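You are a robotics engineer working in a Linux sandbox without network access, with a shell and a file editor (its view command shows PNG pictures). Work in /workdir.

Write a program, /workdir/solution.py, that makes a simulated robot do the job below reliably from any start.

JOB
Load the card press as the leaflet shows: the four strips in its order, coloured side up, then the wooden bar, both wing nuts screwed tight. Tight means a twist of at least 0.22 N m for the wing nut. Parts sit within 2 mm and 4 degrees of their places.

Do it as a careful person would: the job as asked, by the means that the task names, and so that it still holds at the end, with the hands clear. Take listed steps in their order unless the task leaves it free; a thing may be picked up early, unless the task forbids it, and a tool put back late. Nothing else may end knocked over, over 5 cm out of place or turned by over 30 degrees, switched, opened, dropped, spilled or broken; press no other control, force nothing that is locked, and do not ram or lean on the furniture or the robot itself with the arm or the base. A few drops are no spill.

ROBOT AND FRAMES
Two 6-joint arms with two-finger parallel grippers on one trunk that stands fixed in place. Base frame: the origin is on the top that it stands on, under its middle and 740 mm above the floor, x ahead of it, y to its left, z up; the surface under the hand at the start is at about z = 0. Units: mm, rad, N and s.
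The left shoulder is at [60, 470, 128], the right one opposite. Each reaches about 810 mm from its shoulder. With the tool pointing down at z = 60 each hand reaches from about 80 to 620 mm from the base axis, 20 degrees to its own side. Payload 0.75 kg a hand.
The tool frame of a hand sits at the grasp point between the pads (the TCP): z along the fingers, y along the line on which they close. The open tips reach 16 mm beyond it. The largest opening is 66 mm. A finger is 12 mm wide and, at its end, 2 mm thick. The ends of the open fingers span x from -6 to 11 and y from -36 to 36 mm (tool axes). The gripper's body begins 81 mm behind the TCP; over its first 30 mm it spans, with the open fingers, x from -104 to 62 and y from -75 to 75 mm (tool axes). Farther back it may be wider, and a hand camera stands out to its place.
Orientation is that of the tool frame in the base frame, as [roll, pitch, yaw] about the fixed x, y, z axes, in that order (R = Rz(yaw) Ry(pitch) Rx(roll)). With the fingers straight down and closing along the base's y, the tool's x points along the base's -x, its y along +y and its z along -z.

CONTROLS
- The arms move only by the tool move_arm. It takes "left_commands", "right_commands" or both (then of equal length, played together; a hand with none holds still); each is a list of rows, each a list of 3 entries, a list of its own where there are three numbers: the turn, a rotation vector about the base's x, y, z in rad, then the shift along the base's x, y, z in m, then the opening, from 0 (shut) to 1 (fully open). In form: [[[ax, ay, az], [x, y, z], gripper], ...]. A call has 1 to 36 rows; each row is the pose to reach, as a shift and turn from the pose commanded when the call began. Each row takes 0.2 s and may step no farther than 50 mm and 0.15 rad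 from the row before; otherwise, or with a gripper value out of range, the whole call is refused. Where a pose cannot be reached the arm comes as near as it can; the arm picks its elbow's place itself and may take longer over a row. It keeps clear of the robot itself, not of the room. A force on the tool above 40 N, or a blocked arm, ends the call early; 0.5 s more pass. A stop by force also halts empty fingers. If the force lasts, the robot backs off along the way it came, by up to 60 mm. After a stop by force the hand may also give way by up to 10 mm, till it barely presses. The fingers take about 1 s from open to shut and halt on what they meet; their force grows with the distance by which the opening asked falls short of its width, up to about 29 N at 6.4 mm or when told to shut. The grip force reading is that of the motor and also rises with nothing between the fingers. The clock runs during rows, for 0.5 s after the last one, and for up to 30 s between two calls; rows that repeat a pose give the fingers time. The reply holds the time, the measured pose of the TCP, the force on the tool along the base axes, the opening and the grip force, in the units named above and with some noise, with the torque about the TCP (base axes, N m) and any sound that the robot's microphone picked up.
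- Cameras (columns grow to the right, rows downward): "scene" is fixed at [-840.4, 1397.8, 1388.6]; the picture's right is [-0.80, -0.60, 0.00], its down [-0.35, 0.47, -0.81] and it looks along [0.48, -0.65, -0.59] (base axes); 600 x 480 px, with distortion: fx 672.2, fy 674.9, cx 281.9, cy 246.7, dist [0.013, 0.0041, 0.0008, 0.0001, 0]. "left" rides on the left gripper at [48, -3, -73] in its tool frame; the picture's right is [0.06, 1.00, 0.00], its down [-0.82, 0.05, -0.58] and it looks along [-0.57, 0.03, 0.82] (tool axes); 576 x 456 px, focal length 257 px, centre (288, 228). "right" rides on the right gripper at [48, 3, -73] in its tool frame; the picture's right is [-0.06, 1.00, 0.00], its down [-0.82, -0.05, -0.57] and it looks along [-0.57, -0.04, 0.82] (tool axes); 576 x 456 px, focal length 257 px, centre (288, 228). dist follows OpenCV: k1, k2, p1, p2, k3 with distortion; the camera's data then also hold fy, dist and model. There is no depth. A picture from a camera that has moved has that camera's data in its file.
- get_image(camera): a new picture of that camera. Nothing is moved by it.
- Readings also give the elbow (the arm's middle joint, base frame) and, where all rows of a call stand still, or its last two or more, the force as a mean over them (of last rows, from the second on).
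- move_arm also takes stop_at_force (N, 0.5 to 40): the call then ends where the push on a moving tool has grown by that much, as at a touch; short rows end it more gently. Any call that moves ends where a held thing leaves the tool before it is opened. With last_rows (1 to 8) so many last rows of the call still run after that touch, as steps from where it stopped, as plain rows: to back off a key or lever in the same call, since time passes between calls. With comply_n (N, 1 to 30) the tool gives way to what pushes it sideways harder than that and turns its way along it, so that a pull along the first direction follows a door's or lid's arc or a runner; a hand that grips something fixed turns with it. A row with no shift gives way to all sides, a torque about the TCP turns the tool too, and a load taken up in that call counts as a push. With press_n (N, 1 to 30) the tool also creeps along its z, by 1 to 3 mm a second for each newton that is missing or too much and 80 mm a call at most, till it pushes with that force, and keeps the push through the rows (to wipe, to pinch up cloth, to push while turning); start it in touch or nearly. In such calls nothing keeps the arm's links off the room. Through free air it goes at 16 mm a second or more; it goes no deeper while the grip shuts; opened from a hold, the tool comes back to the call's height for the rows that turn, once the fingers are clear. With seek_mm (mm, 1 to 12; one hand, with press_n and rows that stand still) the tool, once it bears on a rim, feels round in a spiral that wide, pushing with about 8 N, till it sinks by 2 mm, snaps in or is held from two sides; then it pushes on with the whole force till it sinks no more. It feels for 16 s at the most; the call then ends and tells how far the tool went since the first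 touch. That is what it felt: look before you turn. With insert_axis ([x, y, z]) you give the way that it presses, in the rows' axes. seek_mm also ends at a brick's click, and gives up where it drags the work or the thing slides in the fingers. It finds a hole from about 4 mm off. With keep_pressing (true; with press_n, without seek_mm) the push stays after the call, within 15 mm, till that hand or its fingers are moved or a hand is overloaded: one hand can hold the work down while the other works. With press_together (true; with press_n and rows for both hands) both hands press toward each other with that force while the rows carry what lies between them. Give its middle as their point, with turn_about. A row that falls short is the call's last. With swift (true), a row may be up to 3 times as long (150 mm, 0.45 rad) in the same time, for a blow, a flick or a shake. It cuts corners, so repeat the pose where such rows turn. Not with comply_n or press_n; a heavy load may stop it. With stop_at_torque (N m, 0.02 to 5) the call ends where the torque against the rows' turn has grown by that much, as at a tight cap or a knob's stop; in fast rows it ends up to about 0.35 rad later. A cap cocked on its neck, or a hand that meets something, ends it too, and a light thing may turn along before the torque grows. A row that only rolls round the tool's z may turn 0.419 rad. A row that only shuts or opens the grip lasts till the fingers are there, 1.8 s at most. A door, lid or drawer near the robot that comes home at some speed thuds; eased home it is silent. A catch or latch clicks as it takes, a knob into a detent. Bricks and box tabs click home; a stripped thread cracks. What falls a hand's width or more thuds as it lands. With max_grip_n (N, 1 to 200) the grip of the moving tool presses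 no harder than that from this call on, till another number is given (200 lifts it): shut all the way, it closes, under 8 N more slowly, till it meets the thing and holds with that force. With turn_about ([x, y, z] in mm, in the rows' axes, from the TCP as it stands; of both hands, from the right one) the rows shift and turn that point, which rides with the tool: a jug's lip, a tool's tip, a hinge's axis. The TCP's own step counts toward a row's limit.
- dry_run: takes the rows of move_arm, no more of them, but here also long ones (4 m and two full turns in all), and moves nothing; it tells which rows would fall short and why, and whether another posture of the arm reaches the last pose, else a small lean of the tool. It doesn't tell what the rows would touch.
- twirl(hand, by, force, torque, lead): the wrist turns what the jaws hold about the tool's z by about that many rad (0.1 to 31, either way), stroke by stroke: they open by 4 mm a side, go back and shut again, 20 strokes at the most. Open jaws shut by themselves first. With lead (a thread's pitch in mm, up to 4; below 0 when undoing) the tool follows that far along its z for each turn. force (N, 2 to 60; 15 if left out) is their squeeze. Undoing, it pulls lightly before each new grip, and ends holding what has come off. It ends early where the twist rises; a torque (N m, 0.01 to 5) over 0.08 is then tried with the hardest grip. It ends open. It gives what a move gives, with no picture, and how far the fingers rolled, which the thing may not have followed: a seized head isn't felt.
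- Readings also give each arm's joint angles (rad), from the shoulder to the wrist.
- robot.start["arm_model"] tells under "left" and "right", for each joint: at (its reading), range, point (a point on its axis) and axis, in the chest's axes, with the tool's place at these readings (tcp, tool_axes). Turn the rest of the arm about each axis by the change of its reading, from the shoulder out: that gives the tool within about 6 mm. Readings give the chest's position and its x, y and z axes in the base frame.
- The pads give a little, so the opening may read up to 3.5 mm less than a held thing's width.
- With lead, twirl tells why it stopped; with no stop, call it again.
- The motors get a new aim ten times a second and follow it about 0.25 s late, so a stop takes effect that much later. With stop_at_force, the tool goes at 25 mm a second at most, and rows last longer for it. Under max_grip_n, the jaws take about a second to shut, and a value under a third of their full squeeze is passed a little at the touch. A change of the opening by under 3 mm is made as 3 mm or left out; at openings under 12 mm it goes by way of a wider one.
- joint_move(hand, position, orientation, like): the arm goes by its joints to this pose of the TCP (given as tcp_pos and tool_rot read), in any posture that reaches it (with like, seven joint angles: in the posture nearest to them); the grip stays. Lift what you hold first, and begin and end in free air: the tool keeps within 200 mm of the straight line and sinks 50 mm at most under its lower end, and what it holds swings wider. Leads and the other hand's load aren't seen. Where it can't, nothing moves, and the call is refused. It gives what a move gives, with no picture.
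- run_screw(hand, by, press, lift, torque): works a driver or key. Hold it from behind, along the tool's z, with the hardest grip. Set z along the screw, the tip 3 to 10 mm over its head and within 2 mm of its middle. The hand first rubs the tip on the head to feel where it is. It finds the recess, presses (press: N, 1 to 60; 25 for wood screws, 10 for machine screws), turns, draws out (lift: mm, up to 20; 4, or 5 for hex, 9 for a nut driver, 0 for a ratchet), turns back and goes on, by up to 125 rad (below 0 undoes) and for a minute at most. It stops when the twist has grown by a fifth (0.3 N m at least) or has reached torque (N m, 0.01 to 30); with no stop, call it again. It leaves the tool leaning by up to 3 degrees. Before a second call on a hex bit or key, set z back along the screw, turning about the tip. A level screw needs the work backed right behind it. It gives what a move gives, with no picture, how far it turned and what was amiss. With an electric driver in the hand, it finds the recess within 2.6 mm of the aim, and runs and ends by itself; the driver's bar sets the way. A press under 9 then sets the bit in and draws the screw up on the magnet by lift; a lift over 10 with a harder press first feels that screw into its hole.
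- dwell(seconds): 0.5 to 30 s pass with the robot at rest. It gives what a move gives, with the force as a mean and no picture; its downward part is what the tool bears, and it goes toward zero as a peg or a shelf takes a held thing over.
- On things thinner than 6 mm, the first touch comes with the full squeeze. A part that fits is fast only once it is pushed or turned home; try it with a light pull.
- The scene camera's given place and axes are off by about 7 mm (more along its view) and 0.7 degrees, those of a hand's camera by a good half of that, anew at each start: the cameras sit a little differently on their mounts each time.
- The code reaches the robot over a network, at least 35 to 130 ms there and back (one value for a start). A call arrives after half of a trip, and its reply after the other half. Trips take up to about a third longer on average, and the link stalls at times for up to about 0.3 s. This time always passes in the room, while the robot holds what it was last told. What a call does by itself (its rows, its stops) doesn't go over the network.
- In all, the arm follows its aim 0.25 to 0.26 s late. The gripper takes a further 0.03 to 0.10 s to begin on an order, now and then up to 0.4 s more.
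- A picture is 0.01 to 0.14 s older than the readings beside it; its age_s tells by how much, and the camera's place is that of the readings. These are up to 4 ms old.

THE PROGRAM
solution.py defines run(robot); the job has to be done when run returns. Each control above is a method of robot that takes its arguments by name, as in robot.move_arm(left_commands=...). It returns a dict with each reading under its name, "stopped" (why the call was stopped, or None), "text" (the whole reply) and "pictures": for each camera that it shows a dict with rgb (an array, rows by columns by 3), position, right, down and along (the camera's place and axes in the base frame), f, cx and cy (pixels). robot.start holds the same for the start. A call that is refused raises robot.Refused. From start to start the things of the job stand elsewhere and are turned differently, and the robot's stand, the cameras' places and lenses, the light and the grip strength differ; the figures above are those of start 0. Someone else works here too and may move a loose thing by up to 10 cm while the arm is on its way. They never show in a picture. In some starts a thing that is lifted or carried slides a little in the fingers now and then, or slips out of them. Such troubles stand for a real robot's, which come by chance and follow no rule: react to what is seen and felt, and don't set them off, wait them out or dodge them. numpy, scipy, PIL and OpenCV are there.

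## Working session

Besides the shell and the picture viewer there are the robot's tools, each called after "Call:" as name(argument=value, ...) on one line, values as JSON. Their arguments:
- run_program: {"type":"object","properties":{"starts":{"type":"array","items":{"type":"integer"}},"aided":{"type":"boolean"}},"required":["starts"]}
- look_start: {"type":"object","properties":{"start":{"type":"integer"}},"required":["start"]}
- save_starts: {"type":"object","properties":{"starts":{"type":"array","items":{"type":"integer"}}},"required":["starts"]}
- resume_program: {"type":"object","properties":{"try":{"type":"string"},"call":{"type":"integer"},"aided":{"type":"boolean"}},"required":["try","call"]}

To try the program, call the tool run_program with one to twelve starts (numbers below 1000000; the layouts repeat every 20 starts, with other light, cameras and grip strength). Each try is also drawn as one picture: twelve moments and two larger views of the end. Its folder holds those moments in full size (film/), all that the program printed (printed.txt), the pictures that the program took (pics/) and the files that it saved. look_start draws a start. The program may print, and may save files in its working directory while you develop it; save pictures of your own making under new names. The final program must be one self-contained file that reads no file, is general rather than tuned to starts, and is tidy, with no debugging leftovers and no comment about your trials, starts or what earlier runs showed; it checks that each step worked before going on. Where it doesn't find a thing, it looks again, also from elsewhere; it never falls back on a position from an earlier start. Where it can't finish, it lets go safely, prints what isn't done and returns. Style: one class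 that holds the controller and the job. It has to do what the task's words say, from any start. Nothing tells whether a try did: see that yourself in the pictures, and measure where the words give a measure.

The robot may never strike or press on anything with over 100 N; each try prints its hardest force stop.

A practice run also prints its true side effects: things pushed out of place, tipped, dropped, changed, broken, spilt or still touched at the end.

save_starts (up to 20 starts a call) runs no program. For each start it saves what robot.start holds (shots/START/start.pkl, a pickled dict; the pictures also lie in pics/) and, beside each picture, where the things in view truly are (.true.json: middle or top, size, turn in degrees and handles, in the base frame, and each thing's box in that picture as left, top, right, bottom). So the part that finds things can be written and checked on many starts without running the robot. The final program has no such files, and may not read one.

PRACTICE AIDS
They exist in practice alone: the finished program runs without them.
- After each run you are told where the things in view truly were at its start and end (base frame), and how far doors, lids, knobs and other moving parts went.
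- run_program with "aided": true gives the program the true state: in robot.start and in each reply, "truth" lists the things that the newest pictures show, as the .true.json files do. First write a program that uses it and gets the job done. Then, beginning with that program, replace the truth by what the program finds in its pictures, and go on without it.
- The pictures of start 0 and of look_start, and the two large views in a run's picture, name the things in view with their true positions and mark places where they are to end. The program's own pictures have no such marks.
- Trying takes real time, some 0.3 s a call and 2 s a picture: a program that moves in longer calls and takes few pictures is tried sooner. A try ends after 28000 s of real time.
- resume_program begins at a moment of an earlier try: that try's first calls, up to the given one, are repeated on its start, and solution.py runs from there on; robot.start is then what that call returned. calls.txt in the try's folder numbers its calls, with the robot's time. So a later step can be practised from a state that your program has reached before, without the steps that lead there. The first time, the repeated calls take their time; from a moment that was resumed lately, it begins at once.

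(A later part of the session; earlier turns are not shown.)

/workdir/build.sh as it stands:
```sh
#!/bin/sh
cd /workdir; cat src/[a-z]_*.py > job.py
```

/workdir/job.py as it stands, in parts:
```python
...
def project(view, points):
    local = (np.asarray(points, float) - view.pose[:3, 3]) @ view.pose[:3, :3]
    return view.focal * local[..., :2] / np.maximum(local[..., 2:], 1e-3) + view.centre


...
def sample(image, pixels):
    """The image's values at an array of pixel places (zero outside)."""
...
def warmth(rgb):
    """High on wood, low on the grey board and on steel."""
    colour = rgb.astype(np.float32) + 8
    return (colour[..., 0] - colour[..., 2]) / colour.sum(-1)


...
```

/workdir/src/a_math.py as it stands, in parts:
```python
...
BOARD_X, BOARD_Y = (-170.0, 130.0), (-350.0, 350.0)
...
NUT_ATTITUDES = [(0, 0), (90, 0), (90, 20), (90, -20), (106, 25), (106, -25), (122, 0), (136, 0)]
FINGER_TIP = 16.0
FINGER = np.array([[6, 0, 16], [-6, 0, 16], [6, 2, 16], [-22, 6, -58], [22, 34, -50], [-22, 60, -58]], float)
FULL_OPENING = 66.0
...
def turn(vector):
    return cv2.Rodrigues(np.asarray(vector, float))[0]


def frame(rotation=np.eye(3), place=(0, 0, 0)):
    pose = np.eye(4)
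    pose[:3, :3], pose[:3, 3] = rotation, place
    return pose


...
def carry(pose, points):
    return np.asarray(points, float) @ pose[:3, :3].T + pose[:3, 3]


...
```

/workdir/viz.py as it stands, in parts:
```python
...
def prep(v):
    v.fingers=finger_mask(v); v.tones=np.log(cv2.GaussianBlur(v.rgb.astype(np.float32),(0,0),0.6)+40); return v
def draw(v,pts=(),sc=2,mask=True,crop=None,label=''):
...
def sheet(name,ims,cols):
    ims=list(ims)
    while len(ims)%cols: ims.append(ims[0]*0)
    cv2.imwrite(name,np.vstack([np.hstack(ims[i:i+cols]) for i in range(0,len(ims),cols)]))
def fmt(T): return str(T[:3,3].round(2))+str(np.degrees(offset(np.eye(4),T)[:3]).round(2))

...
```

```bash
cd /workdir; for r in 013 017 018 019; do echo "--- $r"; cat runs/${r}_start12/solution.py; echo; echo "dev:"; cut -c1-220 runs/${r}_start12/dev.txt | head -70; done
```

```text
--- 013
import sys; sys.path.insert(0,'/workdir')
from dev import *
from viz import nutfmt
def run(robot):
    j=Dev(robot,'/workdir/runs/012_start12/state_213.pkl')
    try:
        L,a=j.left,j.right
        tr=lambda:j.say([(t['centre'],t['yaw'],t['tilt'],t['foot_top_z']) for t in j.robot.truth if t['name']=='wing nut'])
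        h=np.radians(105); S=j.standing_pose(np.array([-125,-110,0]),h,1)
        j.go(a,shifted(S,50*Z)); j.look(a); tr()
        j.go(L,downward([-140,40,110],-np.pi/2,-0.3)); j.look(L); tr()
        j.settle(a,shifted(S,8*Z),1.5,2); j.mark()
        j.play(a,j.shaken(j.line(a,shifted(S,-1*Z),1.0),fade=8)); j.show(a,S,'down'); j.look(a); j.look(L); tr(); j.mark()
        j.set_grip(a,16,200); j.show(a,S,'open'); j.look(a); j.look(L); tr()
        ahead=np.array([np.cos(h),np.sin(h),0])
        j.glide(a,shifted(S,-22*ahead+3*Z),2); j.show(a,S,'back'); j.look(a); j.look(L); tr()
        j.rise(a,90); j.look(a); tr(); j.park(L); j.mark()
    finally: j.dump()

dev:
[215] [([216.0, -112.0, 70.0], -166.0, 37, [57.0, 83.0]), ([251.0, -332.0, 16.0], 150.0, 90, [2.0, 29.0])]
[217] [([215.0, -112.0, 70.0], -166.0, 37, [57.0, 83.0]), ([251.0, -332.0, 16.0], 150.0, 90, [2.0, 29.0])]
[219]   settle 2 [-1.3  0.7  0.4] [0.3 0.2 0.2]
[219] mark 
[220] down miss [1.2 0.1 0.3] [-0.  -0.4 -0.4] F [ 0.7 -0.2 -0.1] open 8.8 23.1 
[222] [([211.0, -110.0, 22.0], -166.0, 36, [8.0, 35.0]), ([251.0, -332.0, 16.0], 150.0, 90, [2.0, 29.0])]
[222] mark 
[223] open miss [1.  0.6 1.2] [ 0.2 -0.3 -0.3] F [ 0.4 -0.3  0.5] open 15.7 0.0 
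[225] [([211.0, -112.0, 21.0], -167.0, 30, [6.0, 35.0]), ([251.0, -332.0, 16.0], 150.0, 90, [2.0, 29.0])]
[226] back miss [  5.9 -18.2   1.8] [-0.1 -0.3  0.1] F [ 0.9  1.4 -2.3] open 15.7 0.1 
[228] [([213.0, -118.0, 18.0], -170.0, 0, [8.0, 28.0]), ([251.0, -332.0, 16.0], 150.0, 90, [2.0, 29.0])]
[230] [([213.0, -118.0, 18.0], -170.0, 0, [8.0, 28.0]), ([251.0, -332.0, 16.0], 150.0, 90, [2.0, 29.0])]
[232] mark 
--- 017
import sys; sys.path.insert(0,'/workdir')
from dev import *
from viz import nutfmt
def run(robot):
    j=Dev(robot,'/workdir/runs/013_start12/state_232.pkl')
    try:
        L,a=j.left,j.right
        tr=lambda:j.say([(t['centre'],t['yaw'],t['tilt'],t['foot_top_z']) for t in j.robot.truth if t['name']=='wing nut'][:1])
        j.set_grip(a,66)
        sc,N=j.inspect_nut(a,np.array([-125,-112,16.])); j.say(sc,nutfmt(N)); tr()
        span=np.arctan2(N[1,0],N[0,0])
        G=min([downward(N[:3,3]*[1,1,0]+(BOARD_TOP+17)*Z,span+s) for s in (0,np.pi)],key=lambda G:j.awkwardness(a,[G]))
        j.go(a,shifted(G,40*Z)); j.set_grip(a,34); j.settle(a,shifted(G,12*Z),1.0,3); v=j.look(a)
        j.settle(a,G,0.8,4); v=j.look(a); tr()
        j.set_grip(a,0,200); j.show(a,G,'grip'); v=j.look(a); tr()
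        sc,N2=refine_nut([v],[edge_maps(v,0)],N); j.say(sc,nutfmt(N2),fmt(inverse(v.tool)@N2))
        j.rise(a,TRAVEL); v2=j.look(a); tr()
        sc,N3=refine_nut([v2],[edge_maps(v2,0)],v2.tool@inverse(v.tool)@N2,False); j.say(sc,nutfmt(N3),fmt(inverse(v2.tool)@N3))
        j.ingrip=inverse(v.tool)@N2
        j.mark()
        stud=carry(j.press,[0,-80,STUD_TOP])
        T=downward(stud+22*Z,j.bearing(a,stud)+np.pi*0.7)
        off=carry(T,j.ingrip[:3,3])-stud; T=shifted(T,-off)
        j.go(a,shifted(T,25*Z)); j.look(a); tr()
        j.settle(a,shifted(T,6*Z),0.7,4); j.look(a); tr(); j.T=T; j.mark()
        for d in (2,0,-2,-4,-6):
            j.glide(a,shifted(T,d*Z),1.0); j.show(a,T,'down %d'%d); j.say((a.joints-a.aim-j.sag(a,a.joints))*1000)
        j.look(a); tr(); j.mark()
        e6=np.eye(6)[5]
        for k in range(4):
            j.play(a,[a.aim+e6*np.pi/3*i/5 for i in range(1,6)]); j.show(a,T,'turn'); j.say(a.torque,(a.joints-a.aim)*1000); j.look(a); tr()
        j.mark()
        j.set_grip(a,50); j.show(a,T,'open'); j.look(a); tr()
    finally: j.dump()

dev:
[239] 0.65136623 [-126.3 -112.5   18.1] yaw 3 tilt 0 roll -83 span -170
[239] [([213.0, -118.0, 18.0], -170.0, 0, [8.0, 28.0])]
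[244]   settle 3 [1.4 0.7 1.7] [ 0.2 -0.2 -0.2]
[248]   settle 3 [0.4 0.3 0.1] [ 0.  -0.1  0.2]
[249] [([213.0, -118.0, 18.0], -170.0, 0, [8.0, 28.0])]
[250] grip miss [-0.3 -0.3 -0.1] [-0.   0.  -0.2] F [0.3 0.1 1.6] open 14.7 32.9 
[251] [([213.0, -118.0, 18.0], -170.0, 0, [8.0, 28.0])]
[251] 0.54775643 [-126.2 -112.7   18.1] yaw -162 tilt 1 roll 82 span -170 [-0.7  0.2 17.1][179.9  -0.3   1.2]
[253] [([212.0, -120.0, 114.0], -170.0, 1, [103.0, 124.0])]
[253] 0.32911146 [-127.5 -115.2  114. ] yaw 111 tilt 1 roll -11 span -170 [-0.5  0.1 16.4][-179.9   -0.5   -1.7]
[253] mark 
[255] [([338.0, -85.0, 110.0], 1.0, 0, [100.0, 120.0])]
[259]   settle 4 [-0.2 -0.3  2.4] [ 0.1 -0.   0.1]
[260] [([340.0, -84.0, 91.0], 1.0, 0, [81.0, 101.0])]
[260] mark 
[261] down 2 miss [0.7 0.9 3.7] [ 0.  -0.1 -0.1] F [0.6 1.5 0.1] open 14.7 32.7 
[261] [ 0.21  1.49 -8.29 -0.75  5.31  1.51]
[262] down 0 miss [1.  1.3 2.8] [ 0.3 -0.2 -0.1] F [1.3 2.5 0.8] open 14.7 33.1 
[262] [ 0.08 -0.77 -8.62 -0.42  3.68  1.38]
[263] down -2 miss [1.4 1.8 2.7] [ 0.4 -0.3 -0.1] F [2.  1.9 0. ] open 14.7 33.0 
[263] [  0.33  -2.38 -12.23  -0.9    6.03   1.52]
[264] down -4 miss [1.  1.4 0.7] [ 0.4 -0.3 -0.1] F [0.6 2.  0.9] open 14.7 33.4 
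[264] [ 0.37 -4.39 -9.2  -0.88  4.81  1.58]
[265] down -6 miss [ 1.1  1.9 -0.4] [ 0.5 -0.4 -0.1] F [1.  0.6 4.2] open 14.7 33.0 
[265] [ 0.72 -6.18 -9.37 -0.65  3.55  1.71]
[266] [([341.0, -83.0, 87.0], 1.0, 1, [77.0, 98.0])]
[266] mark 
[267] turn miss [ 3.5 -0.9 -0.1] [  0.6  -0.  -59.7] F [ 0.8 -0.6  1.6] open 14.7 32.9 
[267] [-0.01 -0.01  0.06] [-4.86  2.19 -8.14 -1.83 28.08 -9.73]
[268] [([343.0, -85.0, 87.0], -59.0, 1, [77.0, 98.0])]
[269] turn miss [ 3.5 -1.4 -0. ] [   0.8    0.3 -119.7] F [ 0.5 -0.8  2.4] open 14.7 33.1 
[269] [0.02 0.02 0.08] [-4.86 -1.2  -2.87 -3.09 23.31 -9.8 ]
[270] [([344.0, -86.0, 87.0], -119.0, 1, [77.0, 98.0])]
[271] turn miss [ 3.6 -1.4 -0. ] [   0.9    0.8 -179.7] F [ 1.  -0.6  5. ] open 14.7 32.8 
[271] [-0.09  0.08  0.05] [-4.68 -1.17 -2.98 -3.87 22.84 -8.53]
[272] [([344.0, -86.0, 87.0], -179.0, 1, [77.0, 98.0])]
[273] turn miss [ 3.2 -1.7 -0.2] [ -0.3  -0.6 120.1] F [-0.2 -0.9  1.3] open 14.7 32.9 
[273] [ 0.05 -0.02  0.01] [-4.65 -0.82 -2.95 -3.6  25.09 -5.9 ]
[274] [([343.0, -86.0, 87.0], 121.0, 1, [77.0, 97.0])]
[274] mark 
[275] open miss [ 2.6 -1.3 -0.3] [ -0.1  -0.6 120. ] F [0.8 0.2 0.6] open 49.7 0.1 
[276] [([353.0, -80.0, 73.0], 106.0, 90, [59.0, 87.0])]
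--- 018
import sys; sys.path.insert(0,'/workdir')
from dev import *
from viz import nutfmt
def run(robot):
    j=Dev(robot,'/workdir/runs/017_start12/state_260.pkl')
    try:
        L,a=j.left,j.right; T=j.T
        tr=lambda:j.say([(t['centre'],t['yaw'],t['tilt'],t['foot_top_z']) for t in j.robot.truth if t['name']=='wing nut'][:1])
        for d in (0,-3,-6):
            j.play(a,j.shaken(j.line(a,shifted(T,d*Z),0.7),fade=8)); j.show(a,T,'down %d'%d); j.say((a.joints-a.aim-j.sag(a,a.joints))*1000)
            j.look(a); tr()
        j.mark()
        e6=np.eye(6)[5]
        for k in range(4):
            j.play(a,[a.aim+e6*np.pi/3*i/5 for i in range(1,6)]); j.show(a,T,'turn'); j.say(a.torque,(a.joints-a.aim)*1000); j.look(a); tr()
        j.mark()
        j.set_grip(a,50); j.show(a,T,'open'); j.look(a); tr()
    finally: j.dump()

dev:
[261] down 0 miss [0.  0.1 0.2] [ 0. -0. -0.] F [ 0.4  0.  -0.9] open 14.7 32.9 
[261] [ 0.25 -0.58  0.3  -0.36 -0.74  0.58]
[262] [([340.0, -84.0, 88.0], 1.0, 0, [77.0, 98.0])]
[263] down -3 miss [-0.7 -0.1 -1.1] [ 0.2  0.1 -0. ] F [0.3 0.  0. ] open 14.7 33.0 
[263] [-0.22 -5.11  1.87  3.09  0.78 -0.63]
[264] [([339.0, -85.0, 86.0], 1.0, 0, [76.0, 97.0])]
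[265] down -6 miss [-0.5 -0.3 -3.8] [ 0.2 -0.1  0.1] F [-1.3 -0.9 -3. ] open 14.7 33.1 
[265] [ 0.03 -6.1   2.36  1.    0.57 -1.65]
[266] [([339.0, -85.0, 83.0], 1.0, 0, [73.0, 94.0])]
[266] mark 
[267] turn miss [-0.6 -0.5 -4. ] [  0.2   0.1 -59.1] F [-2.3 -1.6 -3.8] open 14.7 33.1 
[267] [ 0.03 -0.14  0.07] [  1.88   3.18   3.65  -0.12  21.74 -13.99]
[268] [([339.0, -85.0, 83.0], -58.0, 0, [73.0, 93.0])]
[269] turn miss [-0.7 -0.4 -4.1] [   0.1    0.1 -119.2] F [-1.5 -1.8 -2.2] open 14.7 33.3 
[269] [ 0.02 -0.15  0.09] [  2.66   4.01   2.84  -0.83  22.66 -10.89]
[270] [([339.0, -85.0, 83.0], -118.0, 0, [73.0, 93.0])]
[271] turn miss [-0.9 -0.3 -4.4] [   0.1    0.2 -179.1] F [-1.8 -1.4 -4.5] open 14.7 32.6 
[271] [ 0.05 -0.08  0.11] [  3.19   4.21   3.57  -0.93  21.2  -12.79]
[272] [([339.0, -85.0, 83.0], -178.0, 0, [73.0, 93.0])]
[273] turn miss [-0.8 -0.2 -4.6] [ -0.   -0.1 120.9] F [ 0.7  0.3 -4.4] open 14.7 32.9 
[273] [ 0.   -0.08  0.07] [  2.99   4.67   3.37  -0.8   20.66 -12.86]
[274] [([339.0, -85.0, 83.0], 122.0, 0, [72.0, 93.0])]
[274] mark 
[275] open miss [-0.8 -0.1 -4.5] [  0.1  -0.1 120.7] F [-0.4 -0.4  0.3] open 49.7 0.1 
[276] [([339.0, -85.0, 83.0], 122.0, 0, [72.0, 93.0])]
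--- 019
import sys; sys.path.insert(0,'/workdir')
from dev import *
from viz import nutfmt
def run(robot):
    j=Dev(robot,'/workdir/runs/018_start12/state_274.pkl')
    try:
        L,a=j.left,j.right; T=j.T
        tr=lambda:j.say([(t['centre'],t['yaw'],t['tilt'],t['foot_top_z']) for t in j.robot.truth if t['name']=='wing nut'][:1])
        e6=np.eye(6)[5]
        j.say(a.joints)
        def roll(by,step=0.4,**o):
            n=int(abs(by)/step)+1
            return j.play(a,[a.aim+e6*by*i/n for i in range(1,n+1)],**o)
        for k in range(16):
            j.set_grip(a,50); roll(-np.pi)
            P=shifted(j.pose(a),0*Z); P[:3,3]=T[:3,3]*[1,1,0]+(T[2,3]-2.5-0.5*k)*Z
            j.play(a,j.shaken(j.line(a,P,1),fade=4))
            j.set_grip(a,0,200); j.show(a,T,'grip')
            st=roll(np.pi,0.3,stop_at_torque=0.2); j.show(a,T,'turn'); j.say(a.torque,(a.joints-a.aim)*1000,a.joints[5])
            if k%3==0 or st: j.look(a); tr()
            if st: break
        j.mark()
        for k in range(12):
            roll(0.05); j.show(a,T,'tight'); j.say(a.torque,(a.joints-a.aim)*1000,a.joints[5]*1000)
        j.look(a); tr(); j.mark()
        j.set_grip(a,50); j.show(a,T,'open'); j.look(a); tr()
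    finally: j.dump()

dev:
[274] [ 0.97  0.45  1.41 -0.02  1.24  1.95]
[278] grip miss [-0.4 -0.6 -3.8] [  0.    0.1 -60.6] F [-0.8  0.8 -0.7] open 14.7 32.8 
[279] turn miss [-1.4 -0.1 -4.3] [  0.3   0.  120.1] F [ 0.6  1.6 -0.5] open 14.7 32.8 
[279] [0.05 0.   0.06] [  2.63  11.15   3.88   2.54  19.55 -10.76] 1.97
[280] [([339.0, -85.0, 82.0], -57.0, 0, [72.0, 92.0])]
[284] grip miss [-1.4 -0.  -2.7] [  0.    0.3 -61. ] F [0.8 1.4 1.2] open 14.7 33.4 
[285] turn miss [-0.9 -0.5 -3.2] [  0.2   0.  119.7] F [ 0.1  0.4 -0.3] open 14.7 32.7 
[285] [ 0.01 -0.09  0.07] [  2.98   7.63   4.06  -2.06  20.44 -11.87] 1.97
[289] grip miss [-0.9 -0.2 -3. ] [ -0.2   0.3 -61.9] F [0.3 0.  0.4] open 14.7 32.9 
[290] turn miss [-0.9 -0.3 -3.6] [  0.3   0.1 118.8] F [0.  0.7 0.4] open 14.7 32.6 
[290] [0.05 0.02 0.06] [  2.38   7.65   3.57   0.13  20.26 -14.41] 1.99
[294] grip miss [-1.1  0.2 -2.8] [ -0.1   0.6 -62.6] F [1.2 3.2 0.3] open 14.7 33.0 
[295] turn miss [-1.  -0.3 -3.2] [  0.5   0.3 118.3] F [ 0.4  0.9 -0.1] open 13.6 32.7 
[295] [ 0.03 -0.03  0.06] [  3.22   5.99   3.37  -1.28  21.06 -11.63] 1.99
[296] [([339.0, -85.0, 80.0], 141.0, 0, [70.0, 90.0])]
[300] grip miss [-0.8 -0.5 -2.7] [ -0.3   0.6 -63.3] F [-2.3 -2.   0.2] open 13.6 32.6 
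[301] turn miss [-0.9 -0.4 -3.2] [  0.6   0.4 117.3] F [ 0.6 -1.1  0.5] open 13.6 32.4 
[301] [ 0.14 -0.06  0.06] [  2.44   6.07   1.44  -0.36  24.02 -10.66] 2.01
[305] grip miss [-1.3  0.2 -5.4] [ -0.    0.7 -64.1] F [-0.1  0.9 -0.4] open 14.0 32.9 
[306] turn miss [-1.1 -0.9 -5.8] [  0.5   0.3 116.6] F [ 0.  -0.1 -0.1] open 14.0 32.7 
[306] [ 0.1  -0.14  0.1 ] [  2.71   8.36   4.99  -1.7   20.75 -10.59] 2.02
[310] grip miss [-1.2  0.2 -4.2] [ -0.2   0.6 -64.8] F [-0.2  0.1  1.5] open 14.0 33.2 
[311] turn miss [-0.6 -0.6 -4.8] [  0.4   0.4 116.1] F [-1.2 -1.8  1.1] open 14.0 33.0 
[311] [-0.01 -0.06  0.09] [  2.55   7.45   1.3   -2.34  24.01 -13.82] 2.03
[312] [([339.0, -85.0, 78.0], -40.0, 0, [68.0, 88.0])]
[316] grip miss [-1.4  0.3 -5.5] [ -0.    0.8 -65.7] F [ 0.4  0.8 -0.5] open 14.0 33.4 
[317] turn miss [-1.  -0.9 -6.2] [  0.8   0.2 114.9] F [ 0.6 -0.1 -1. ] open 14.0 33.0 
[317] [ 0.07 -0.06  0.06] [  1.57   7.96   3.46   0.85  22.92 -11.07] 2.05
[321] grip miss [-1.1 -0.2 -5.7] [ -0.1   0.9 -66.2] F [-1.4 -2.2 -0.5] open 13.6 33.0 
[322] turn miss [-0.9 -0.8 -6.2] [  1.    0.  114.4] F [-1.7 -1.5  0. ] open 13.6 32.9 
[322] [ 0.18 -0.06  0.06] [ 1.62  6.72  3.96  0.64 22.01 -8.99] 2.06
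[326] grip miss [-1.4  0.4 -7.5] [  0.3   1.2 -67.2] F [0.6 2.  0.1] open 14.0 33.1 
[327] turn miss [-0.7 -1.4 -7.7] [  1.1  -0.  113. ] F [-0.7 -0.3  0.6] open 14.0 33.1 
[327] [ 0.   -0.03  0.05] [ 1.07  9.62  2.56 -1.01 25.29 -1.17] 2.08
[328] [([339.0, -85.0, 76.0], 137.0, 0, [66.0, 87.0])]
[332] grip miss [-1.3  0.4 -6.9] [  0.3   1.5 -68.2] F [ 0.   0.7 -0.7] open 14.0 32.9 
[333] STOPPED stopped in row 10 (right hand): the torque grew by the amount asked; the commanded pose is now the measured one
[333] TEXT ['stopped in row 10 (right hand): the torque grew by the amount asked; the commanded pose is now the measured one']
[333] turn miss [-0.7 -0.8 -7.3] [  1.2  -0.7 144.9] F [-0.4 -0.2  2.4] open 14.0 32.7 stopped in row 10 (right hand): the torque grew by the amount asked; the commanded pose is now the measured one
[333] [-0.05  0.06 -0.01] [0. 0. 0. 0. 0. 0.] 1.52
[334] [([339.0, -85.0, 76.0], -9.0, 0, [66.0, 86.0])]
[334] mark 
[335] tight miss [-0.7 -0.8 -7.4] [  1.1  -0.7 143.8] F [-0.1  0.3  2.1] open 14.0 33.2 
[335] [-0.09  0.09  0.32] [  0.21  -0.23   0.57  -0.52  -0.96 -29.32] 1541.15
[336] tight miss [-0.5 -0.8 -7.4] [  1.1  -0.7 141. ] F [1.4 1.8 1.8] open 14.3 32.7 
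[336] [-0.05  0.06  0.31] [ -0.1   -0.3    0.86  -0.5   -1.62 -31.96] 1588.51
[337] tight miss [-0.4 -0.9 -7.5] [  1.   -0.6 138.2] F [ 0.  -2.1  2. ] open 14.3 33.0 
[337] [-0.06  0.05  0.32] [  0.54  -0.29   0.88  -2.84  -1.5  -31.77] 1638.7
[338] tight miss [-0.3 -1.2 -7.5] [  0.9  -0.5 135.4] F [ 0.6 -2.2  3.2] open 14.7 33.2 
[338] [0.06 0.05 0.28] [  0.5   -0.49   1.22  -4.28  -1.23 -31.05] 1689.42
[339] tight miss [ 0.1 -1.3 -7.4] [  0.8  -0.4 132.4] F [-0.3 -2.9  1.5] open 14.7 33.1 
[339] [0.16 0.05 0.37] [  0.42  -0.05   0.07  -5.88  -0.19 -29.84] 1740.63
[340] tight miss [-0.  -1.5 -7.4] [  0.8  -0.3 129.5] F [-0.8 -2.6  2. ] open 15.0 32.9 
[340] [ 0.14 -0.01  0.4 ] [  0.35  -0.09   0.27  -5.85   0.72 -27.86] 1792.6
[341] tight miss [-0.1 -1.7 -7.4] [  0.5  -0.2 126.6] F [-1.6 -3.5 -0.3] open 15.0 33.1 
[341] [0.2  0.01 0.43] [  2.42  -0.05   0.33 -11.31   1.17 -23.48] 1846.99
[342] tight miss [-0.1 -1.6 -7.3] [  0.2  -0.1 123.7] F [-1.  -3.1 -0.3] open 15.0 33.3 
[342] [ 0.21 -0.01  0.47] [  4.03  -0.23   0.21 -14.86   1.57 -21.64] 1898.83
[343] tight miss [-0.2 -1.8 -7.3] [  0.1  -0.1 121.1] F [-1.8 -3.8 -0.8] open 15.0 32.9 
[343] [ 0.19 -0.02  0.54] [  4.41  -0.34   0.43 -16.     1.88 -25.76] 1944.71
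[344] tight miss [-0.3 -1.9 -7.3] [  0.1  -0.  118.4] F [-2.3 -4.2 -0.1] open 15.0 32.7 
[344] [0.21 0.   0.55] [  4.9   -0.2    0.07 -16.85   3.18 -27.38] 1993.09
[345] tight miss [-0.4 -1.9 -7.3] [ -0.1   0.1 115.5] F [-1.4 -4.3  0.9] open 15.0 33.0 
[345] [ 0.21 -0.02  0.61] [  6.03   0.1   -0.49 -19.43   4.59 -24.91] 2045.56
[346] tight miss [-0.4 -2.2 -7.3] [ -0.2   0.2 113. ] F [-0.7 -3.6  0. ] open 15.0 33.7 
[346] [0.19 0.03 0.63] [  6.67   0.71  -1.2  -21.99   6.22 -29.72] 2090.75
[347] [([339.0, -85.0, 76.0], -26.0, 0, [66.0, 86.0])]
[347] mark 
[348] open miss [-0.4 -2.  -7.2] [ -0.2   0.2 111.7] F [-1.1 -2.8 -0.2] open 50.0 0.1 
[349] [([339.0, -85.0, 76.0], -27.0, 0, [66.0, 86.0])]
```

```bash
cd /workdir; cat > k4.py <<'E'
from viz import *
ims=[]
for r in ['021_start0','021_start5']:
    V=pickle.load(open('runs/%s/views.pkl'%r,'rb'))
    for v in V:
        if v.kind=='leaflet':
            ims.append(draw(v,[],1,False,None,r+' '+v.arm)); 
    print([t for t in V[-1].truth+V[8].truth if 'leaf' in t['name']][:1])
sheet('v/l.png',ims,3)
E
python3 k4.py
```

```text
[{'name': 'leaflet', 'centre': [590.0, 19.0, 133.0], 'size': [420.0, 193.0, 265.0], 'yaw': -91.0, 'tilt': 0, 'foot_top_z': [0.0, 265.0]}]
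[{'name': 'leaflet', 'centre': [595.0, 5.0, 133.0], 'size': [420.0, 193.0, 265.0], 'yaw': -90.0, 'tilt': 0, 'foot_top_z': [0.0, 265.0]}]
```

View /workdir/v/l.png

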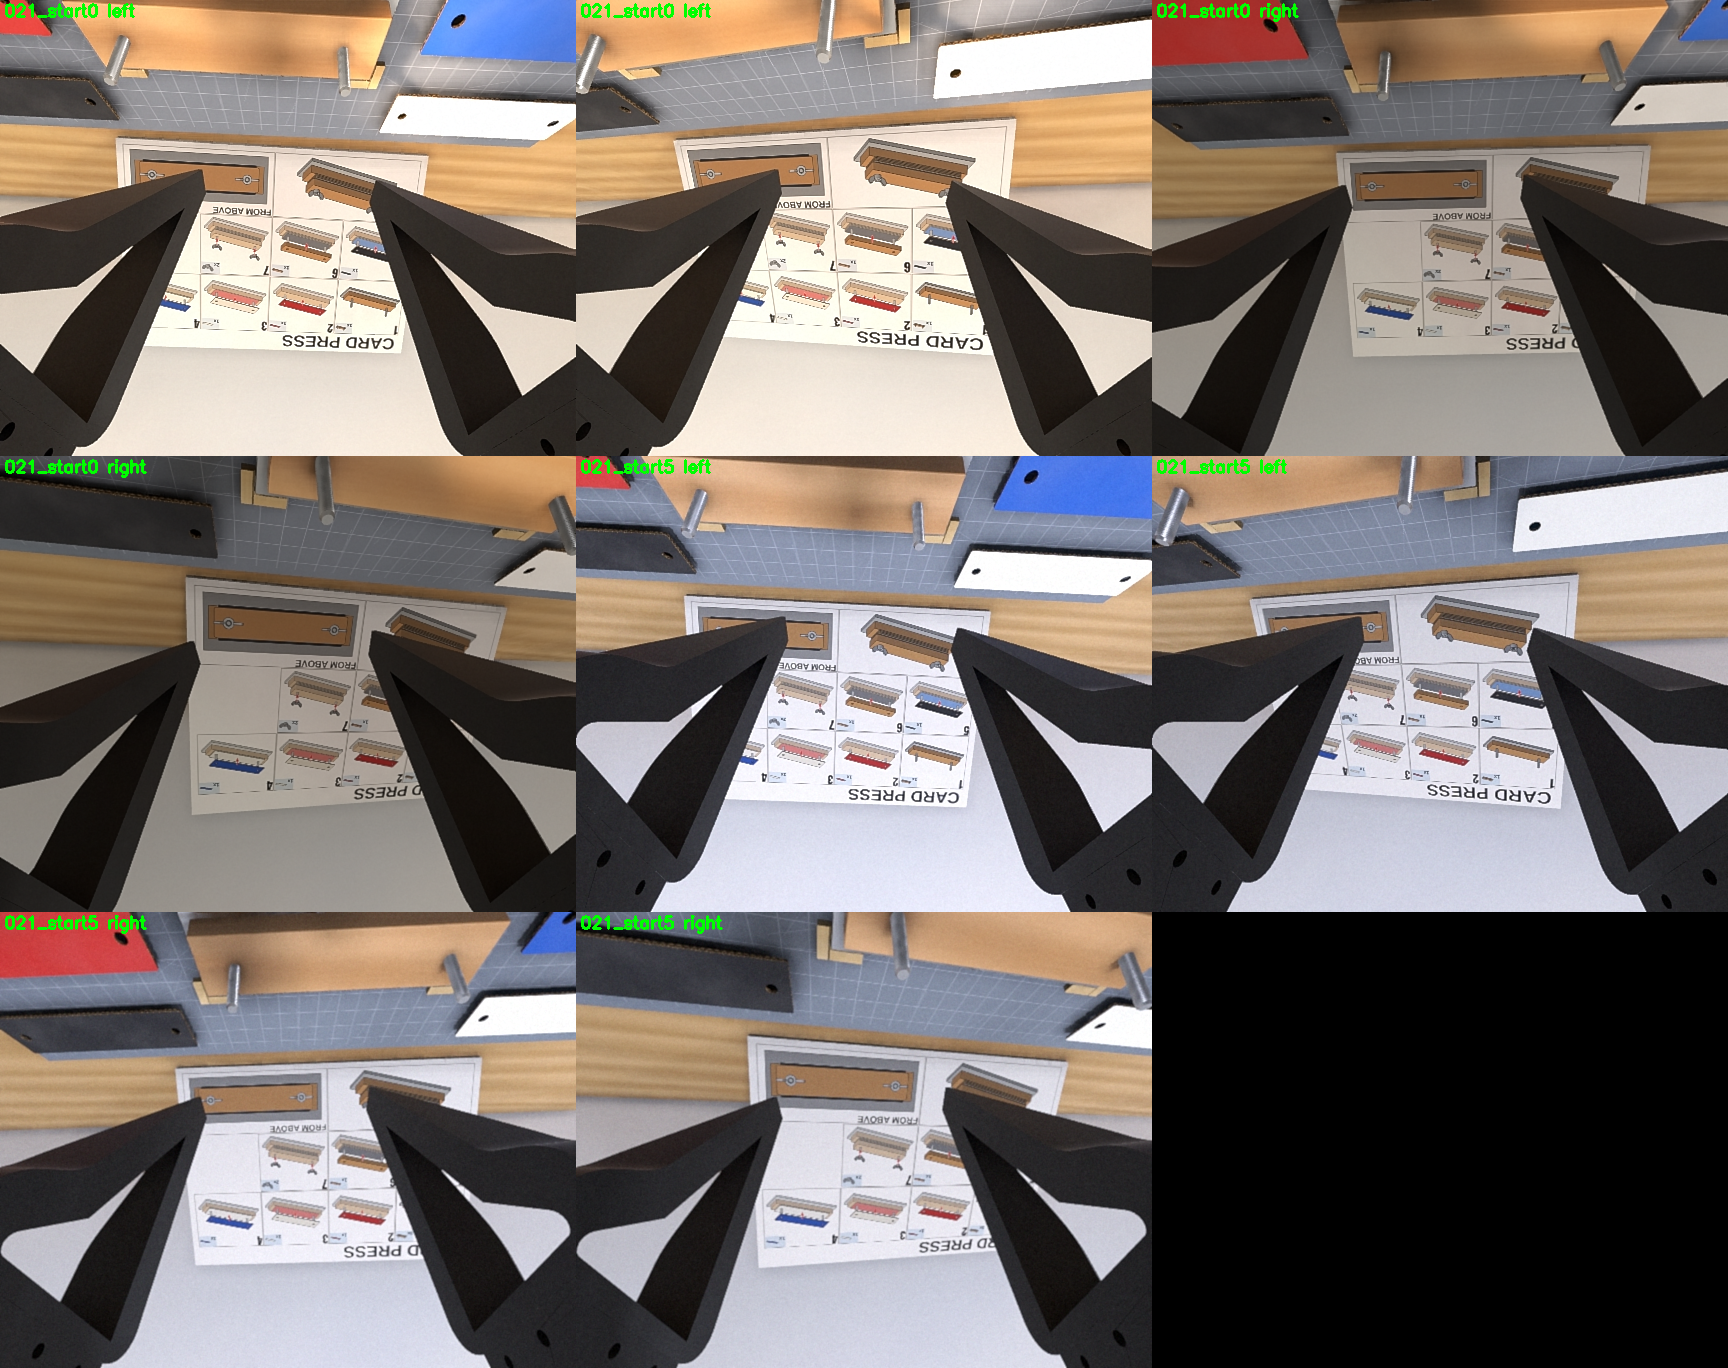

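```bash
cd /workdir; cat > src/g_page.py <<'E'

def page_frame(x, y, yaw):
    """A leaning page: origin in the middle of its foot, x to the reader's right, y up the page."""
    return frame(turn((yaw - np.pi / 2) * Z) @ turn(PAGE_SLOPE * X), [x, y, 0])


def find_page(views):
    """The leaflet's pose behind the board, from the white of its foot on the wooden table, or None."""
    half = PAGE[0] / 2
    pairs = [([x, -5, 0], [x, 4, 0]) for x in np.linspace(10 - half, half - 10, 8)]
    pairs += [([side * (half + 4), y, 0], [side * (half - 4), y, 0]) for side in (-1, 1) for y in (8, 20, 32, 44)]
    places = np.mgrid[BOARD_X[1]:BOARD_X[1] + 150:3, -260:260:3, 0:1].reshape(3, -1).T
    warm = [cv2.GaussianBlur(warmth(view.rgb), (0, 0), 1) for view in views]
    best, best_score = None, 0.5
    for yaw in np.radians(np.arange(-9, 9.1, 1.5)):
        points = places[:, None, None] + carry(page_frame(0, 0, yaw), pairs)
        total, count = 0, 0.5
        for view, image in zip(views, warm):
            pixels = project(view, points)
            values, seen = sample(image, pixels), sample(1 - view.fingers, pixels).all(2)
            total, count = total + seen * np.tanh((values[..., 0] - values[..., 1]) / 0.2), count + seen
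        scores = (total / count).mean(1)
        if scores.max() > best_score:
            best, best_score = page_frame(*places[scores.argmax(), :2], yaw), scores.max()
    print(best_score)
    return best
E
cat >> src/a_math.py <<'E'
E
python3 - <<'E'
import re
s=open('/workdir/src/a_math.py').read()
s=s.replace("FINGER_TIP = 16.0\n","PAGE = np.array([420.0, 323.0])\nPAGE_SLOPE = np.radians(55)\nFINGER_TIP = 16.0\n")
open('/workdir/src/a_math.py','w').write(s)
E
./build.sh; cat > k4.py <<'E'
from viz import *
import glob,time
ims=[]
for r in ['021_start0','021_start5','021_start8','022_start13','022_start16','022_start19']:
    V=[prep(v) for v in pickle.load(open('runs/%s/views.pkl'%r,'rb')) if v.kind=='leaflet']
    t=time.time(); T=find_page(V); 
    tr={t['name']:t for v in V for t in v.truth}
    print(r,len(V),time.time()-t,fmt(T),np.array(tr['leaflet']['centre'])-tr['card press']['centre'],tr['leaflet']['yaw'])
    g=np.mgrid[335:-10:-1,-220:220:1,0:1].transpose(1,2,3,0)[:,:,0][...,[1,0,2]]
    row=[]
    for v in (V[0],V[-1]):
        px=project(v,carry(T,g)); im=sample(v.rgb,px)*sample(1-v.fingers,px)[...,None]
        ims.append(im[...,::-1])
sheet('v/l.png',ims,4)
E
python3 k4.py
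```

```text
0.5Traceback (most recent call last):
  File "/workdir/k4.py", line 8, in <module>
    print(r,len(V),time.time()-t,fmt(T),np.array(tr['leaflet']['centre'])-tr['card press']['centre'],tr['leaflet']['yaw'])
                                 ~~~^^^
  File "/workdir/viz.py", line 21, in fmt
    def fmt(T): return str(T[:3,3].round(2))+str(np.degrees(offset(np.eye(4),T)[:3]).round(2))
                           ~^^^^^^
TypeError: 'NoneType' object is not subscriptable
```

View /workdir/v/l.png

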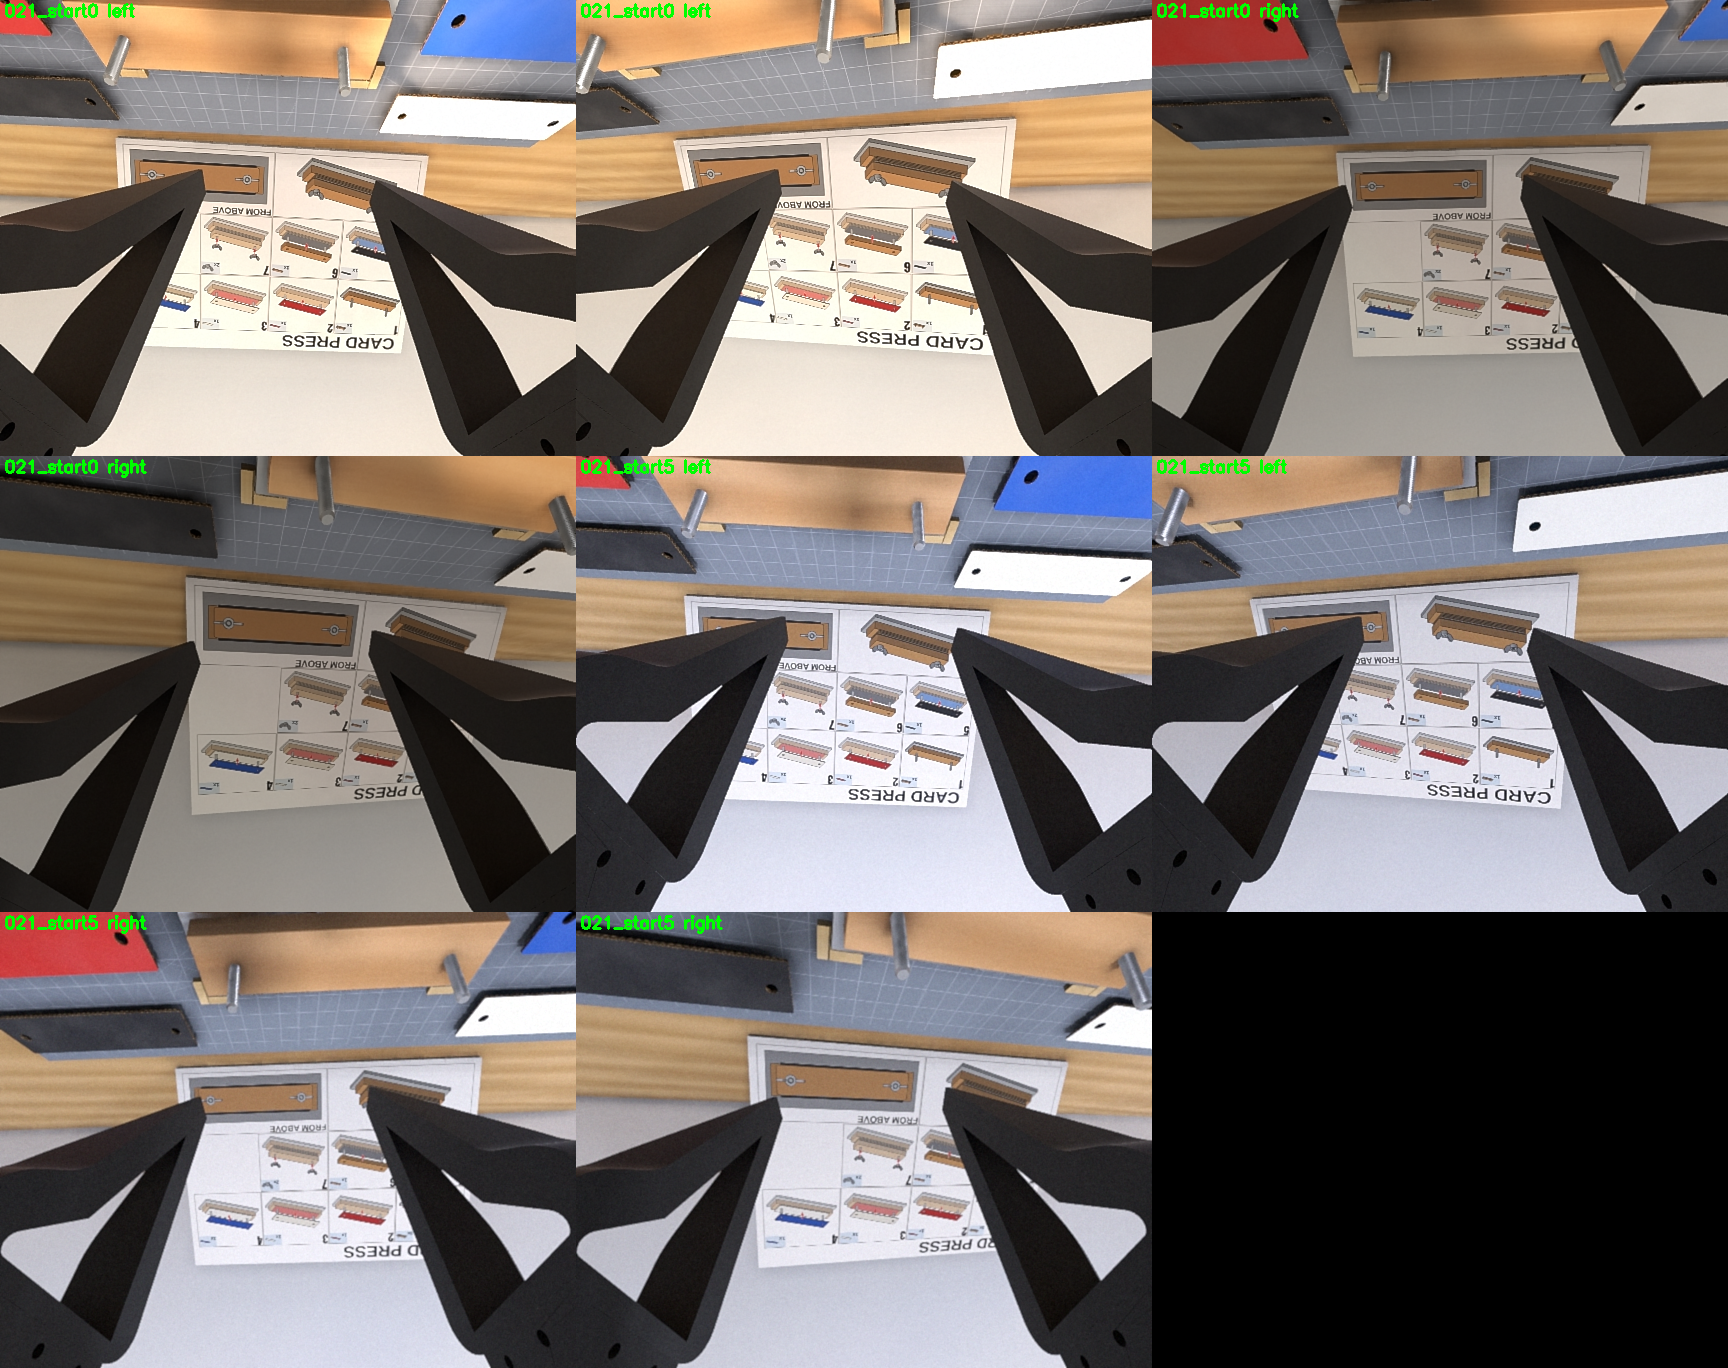

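```bash
cd /workdir; sed -i 's/None, 0.5$/None, 0.1/; s|/ 0.2), count|/ 0.08), count|' src/g_page.py; ./build.sh; python3 k4.py
```

```text
0.7392144236299727
021_start0 4 0.9291064739227295 [154.  28.   0.][ 42.47 -43.59 -83.74] [251.  24.  90.] -91.0
0.7376210642239405
021_start5 4 0.8421313762664795 [160.  10.   0.][ 42.89 -42.89 -82.39] [256.  10.  90.] -90.0
0.7347486946317885
021_start8 4 0.8488762378692627 [157.  16.   0.][ 43.31 -42.19 -81.04] [254.  19.  90.] -88.0
0.6992096536689335
022_start13 4 0.8960623741149902 [157.   4.   0.][ 43.31 -42.19 -81.04] [252.   6.  90.] -88.0
0.6851336972581017
022_start16 4 0.872708797454834 [154.  -2.   0.][ 42.89 -42.89 -82.39] [248.  -1.  90.] -88.0
0.7279438080768736
022_start19 4 0.8654725551605225 [157. -14.   0.][ 43.31 -42.19 -81.04] [254. -11.  90.] -89.0
```

View /workdir/v/l.png

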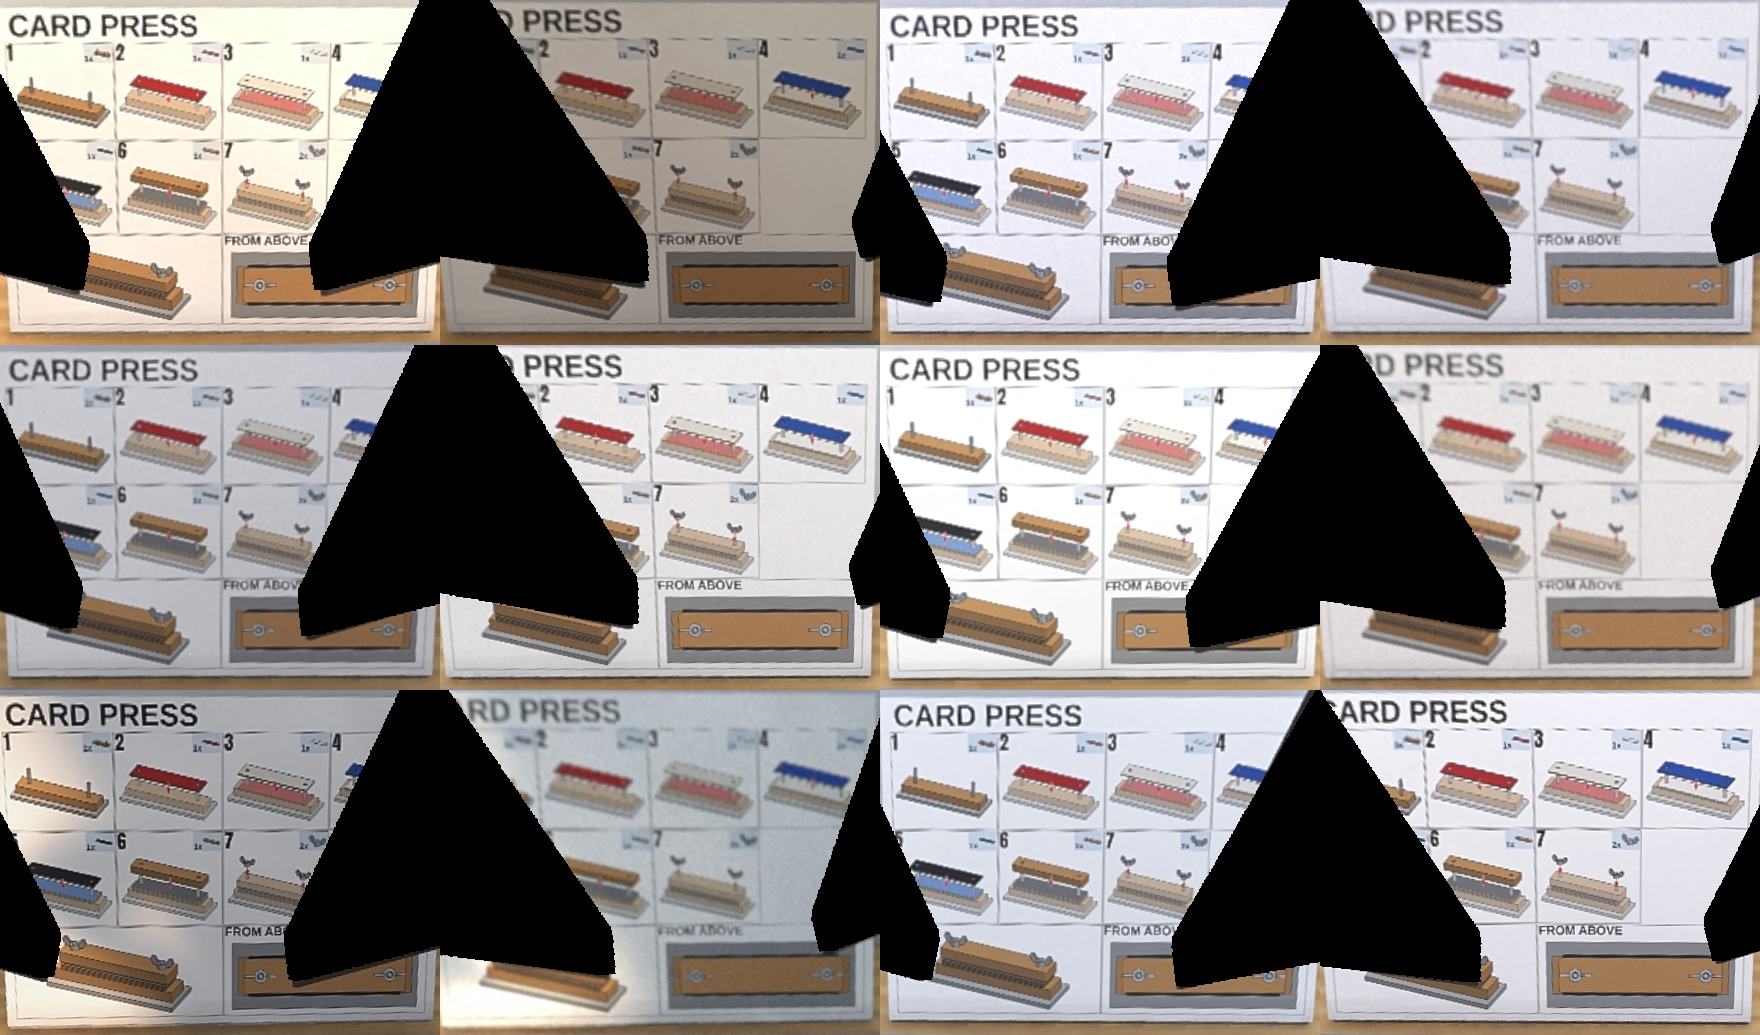

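```bash
cd /workdir; cat > k5.py <<'E'
from viz import *
import glob
D=[]
for r in sorted(glob.glob('runs/02[12]_start*'))[::2]:
    V=[prep(v) for v in pickle.load(open(r+'/views.pkl','rb')) if getattr(v,'kind','')=='leaflet']
    if len(V)<4: continue
    tr={t['name']:t for v in V for t in v.truth}; c=np.array(tr['leaflet']['centre'])-tr['card press']['centre']
    D.append((V,c,np.radians(tr['leaflet']['yaw']+90)))
g=np.mgrid[310:0:-2,-210:210:2,0:1].transpose(1,2,3,0)[:,:,0][...,[1,0,2]]
for sl in (53,54,55,56,57,58,59):
  row=[]
  for dz in (0,4,8,12,16,20):
    s=[]
    for V,c,yaw in D:
        T=frame(turn((yaw-np.pi/2)*Z)@turn(np.radians(sl)*X),[c[0]-96.5,c[1],dz])
        I=[]
        for v in (V[1],V[-1]):
            px=project(v,carry(T,g)); im=sample(v.tones,px).mean(2); I.append((im-cv2.GaussianBlur(im,(0,0),4),cv2.erode(sample(1-v.fingers,px),np.ones((15,15)))>0))
        m=I[0][1]&I[1][1]; s.append(np.corrcoef(I[0][0][m],I[1][0][m])[0,1])
    row.append(np.mean(s))
  print(sl,np.array(row))
E
python3 k5.py
```

```text
53 [0.5  0.33 0.35 0.35 0.34 0.36]
54 [0.52 0.33 0.37 0.42 0.48 0.44]
55 [0.53 0.41 0.46 0.48 0.45 0.43]
56 [0.57 0.42 0.44 0.48 0.52 0.51]
57 [0.55 0.44 0.52 0.57 0.58 0.56]
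58 [0.61 0.53 0.59 0.64 0.71 0.78]
59 [0.66 0.63 0.78 0.88 0.84 0.66]
```

```bash
cd /workdir; sed -i 's/for sl in (53,54,55,56,57,58,59)/for sl in (59,60,61,62,63,64)/; s/for dz in (0,4,8,12,16,20)/for dz in (-6,-3,0,3,6,9,12)/' k5.py; python3 k5.py
```

```text
59 [0.58 0.62 0.66 0.62 0.71 0.82 0.88]
60 [0.65 0.73 0.84 0.9  0.93 0.85 0.72]
61 [0.86 0.89 0.88 0.77 0.68 0.61 0.56]
62 [0.77 0.75 0.74 0.64 0.6  0.57 0.52]
63 [0.71 0.72 0.72 0.6  0.54 0.5  0.47]
64 [0.68 0.68 0.68 0.56 0.53 0.52 0.5 ]
```

```bash
cd /workdir; python3 - <<'E'
s=open('/workdir/src/a_math.py').read()
s=s.replace("PAGE = np.array([420.0, 323.0])\nPAGE_SLOPE = np.radians(55)\n","""PAGE_WIDTH, PAGE_SLOPE, PAGE_FOOT = 420.0, np.radians(60), 5.0
# Where the leaflet's steps 2 to 5 draw the strip that comes next, from the middle of its foot.
STEPS = np.array([(-50, 224, 0), (50, 224, 0), (150, 224, 0), (-150, 133, 0)], float)
COLOURS = ["red", "white", "blue", "black"]
""")
open('/workdir/src/a_math.py','w').write(s)
s=open('/workdir/src/g_page.py').read()
s=s.replace("[x, y, 0])\n\n\ndef find","[x, y, PAGE_FOOT])\n\n\ndef find").replace("PAGE[0] / 2","PAGE_WIDTH / 2").replace("[x, -5, 0], [x, 4, 0]","[x, -10, 0], [x, 4, 0]")
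open('/workdir/src/g_page.py','w').write(s)
E
./build.sh; sed -i 's/335:-10:-1,-220:220:1/300:-10:-1,-220:220:1/' k4.py; python3 k4.py
```

```text
0.8512760831250085
021_start0 4 1.294640064239502 [154.  22.   5.][ 46.72 -46.72 -80.93] [251.  24.  90.] -91.0
0.8538279736798906
021_start5 4 1.106259822845459 [160.  10.   5.][ 46.72 -46.72 -80.93] [256.  10.  90.] -90.0
0.8514921565850575
021_start8 4 1.1253252029418945 [157.  16.   5.][ 47.18 -45.96 -79.6 ] [254.  19.  90.] -88.0
0.8402196930514442
022_start13 4 1.2165486812591553 [157.   4.   5.][ 47.18 -45.96 -79.6 ] [252.   6.  90.] -88.0
0.8045904570155674
022_start16 4 1.1296985149383545 [154.   1.   5.][ 46.72 -46.72 -80.93] [248.  -1.  90.] -88.0
0.8553061485290527
022_start19 4 1.149641513824463 [157. -11.   5.][ 46.72 -46.72 -80.93] [254. -11.  90.] -89.0
```

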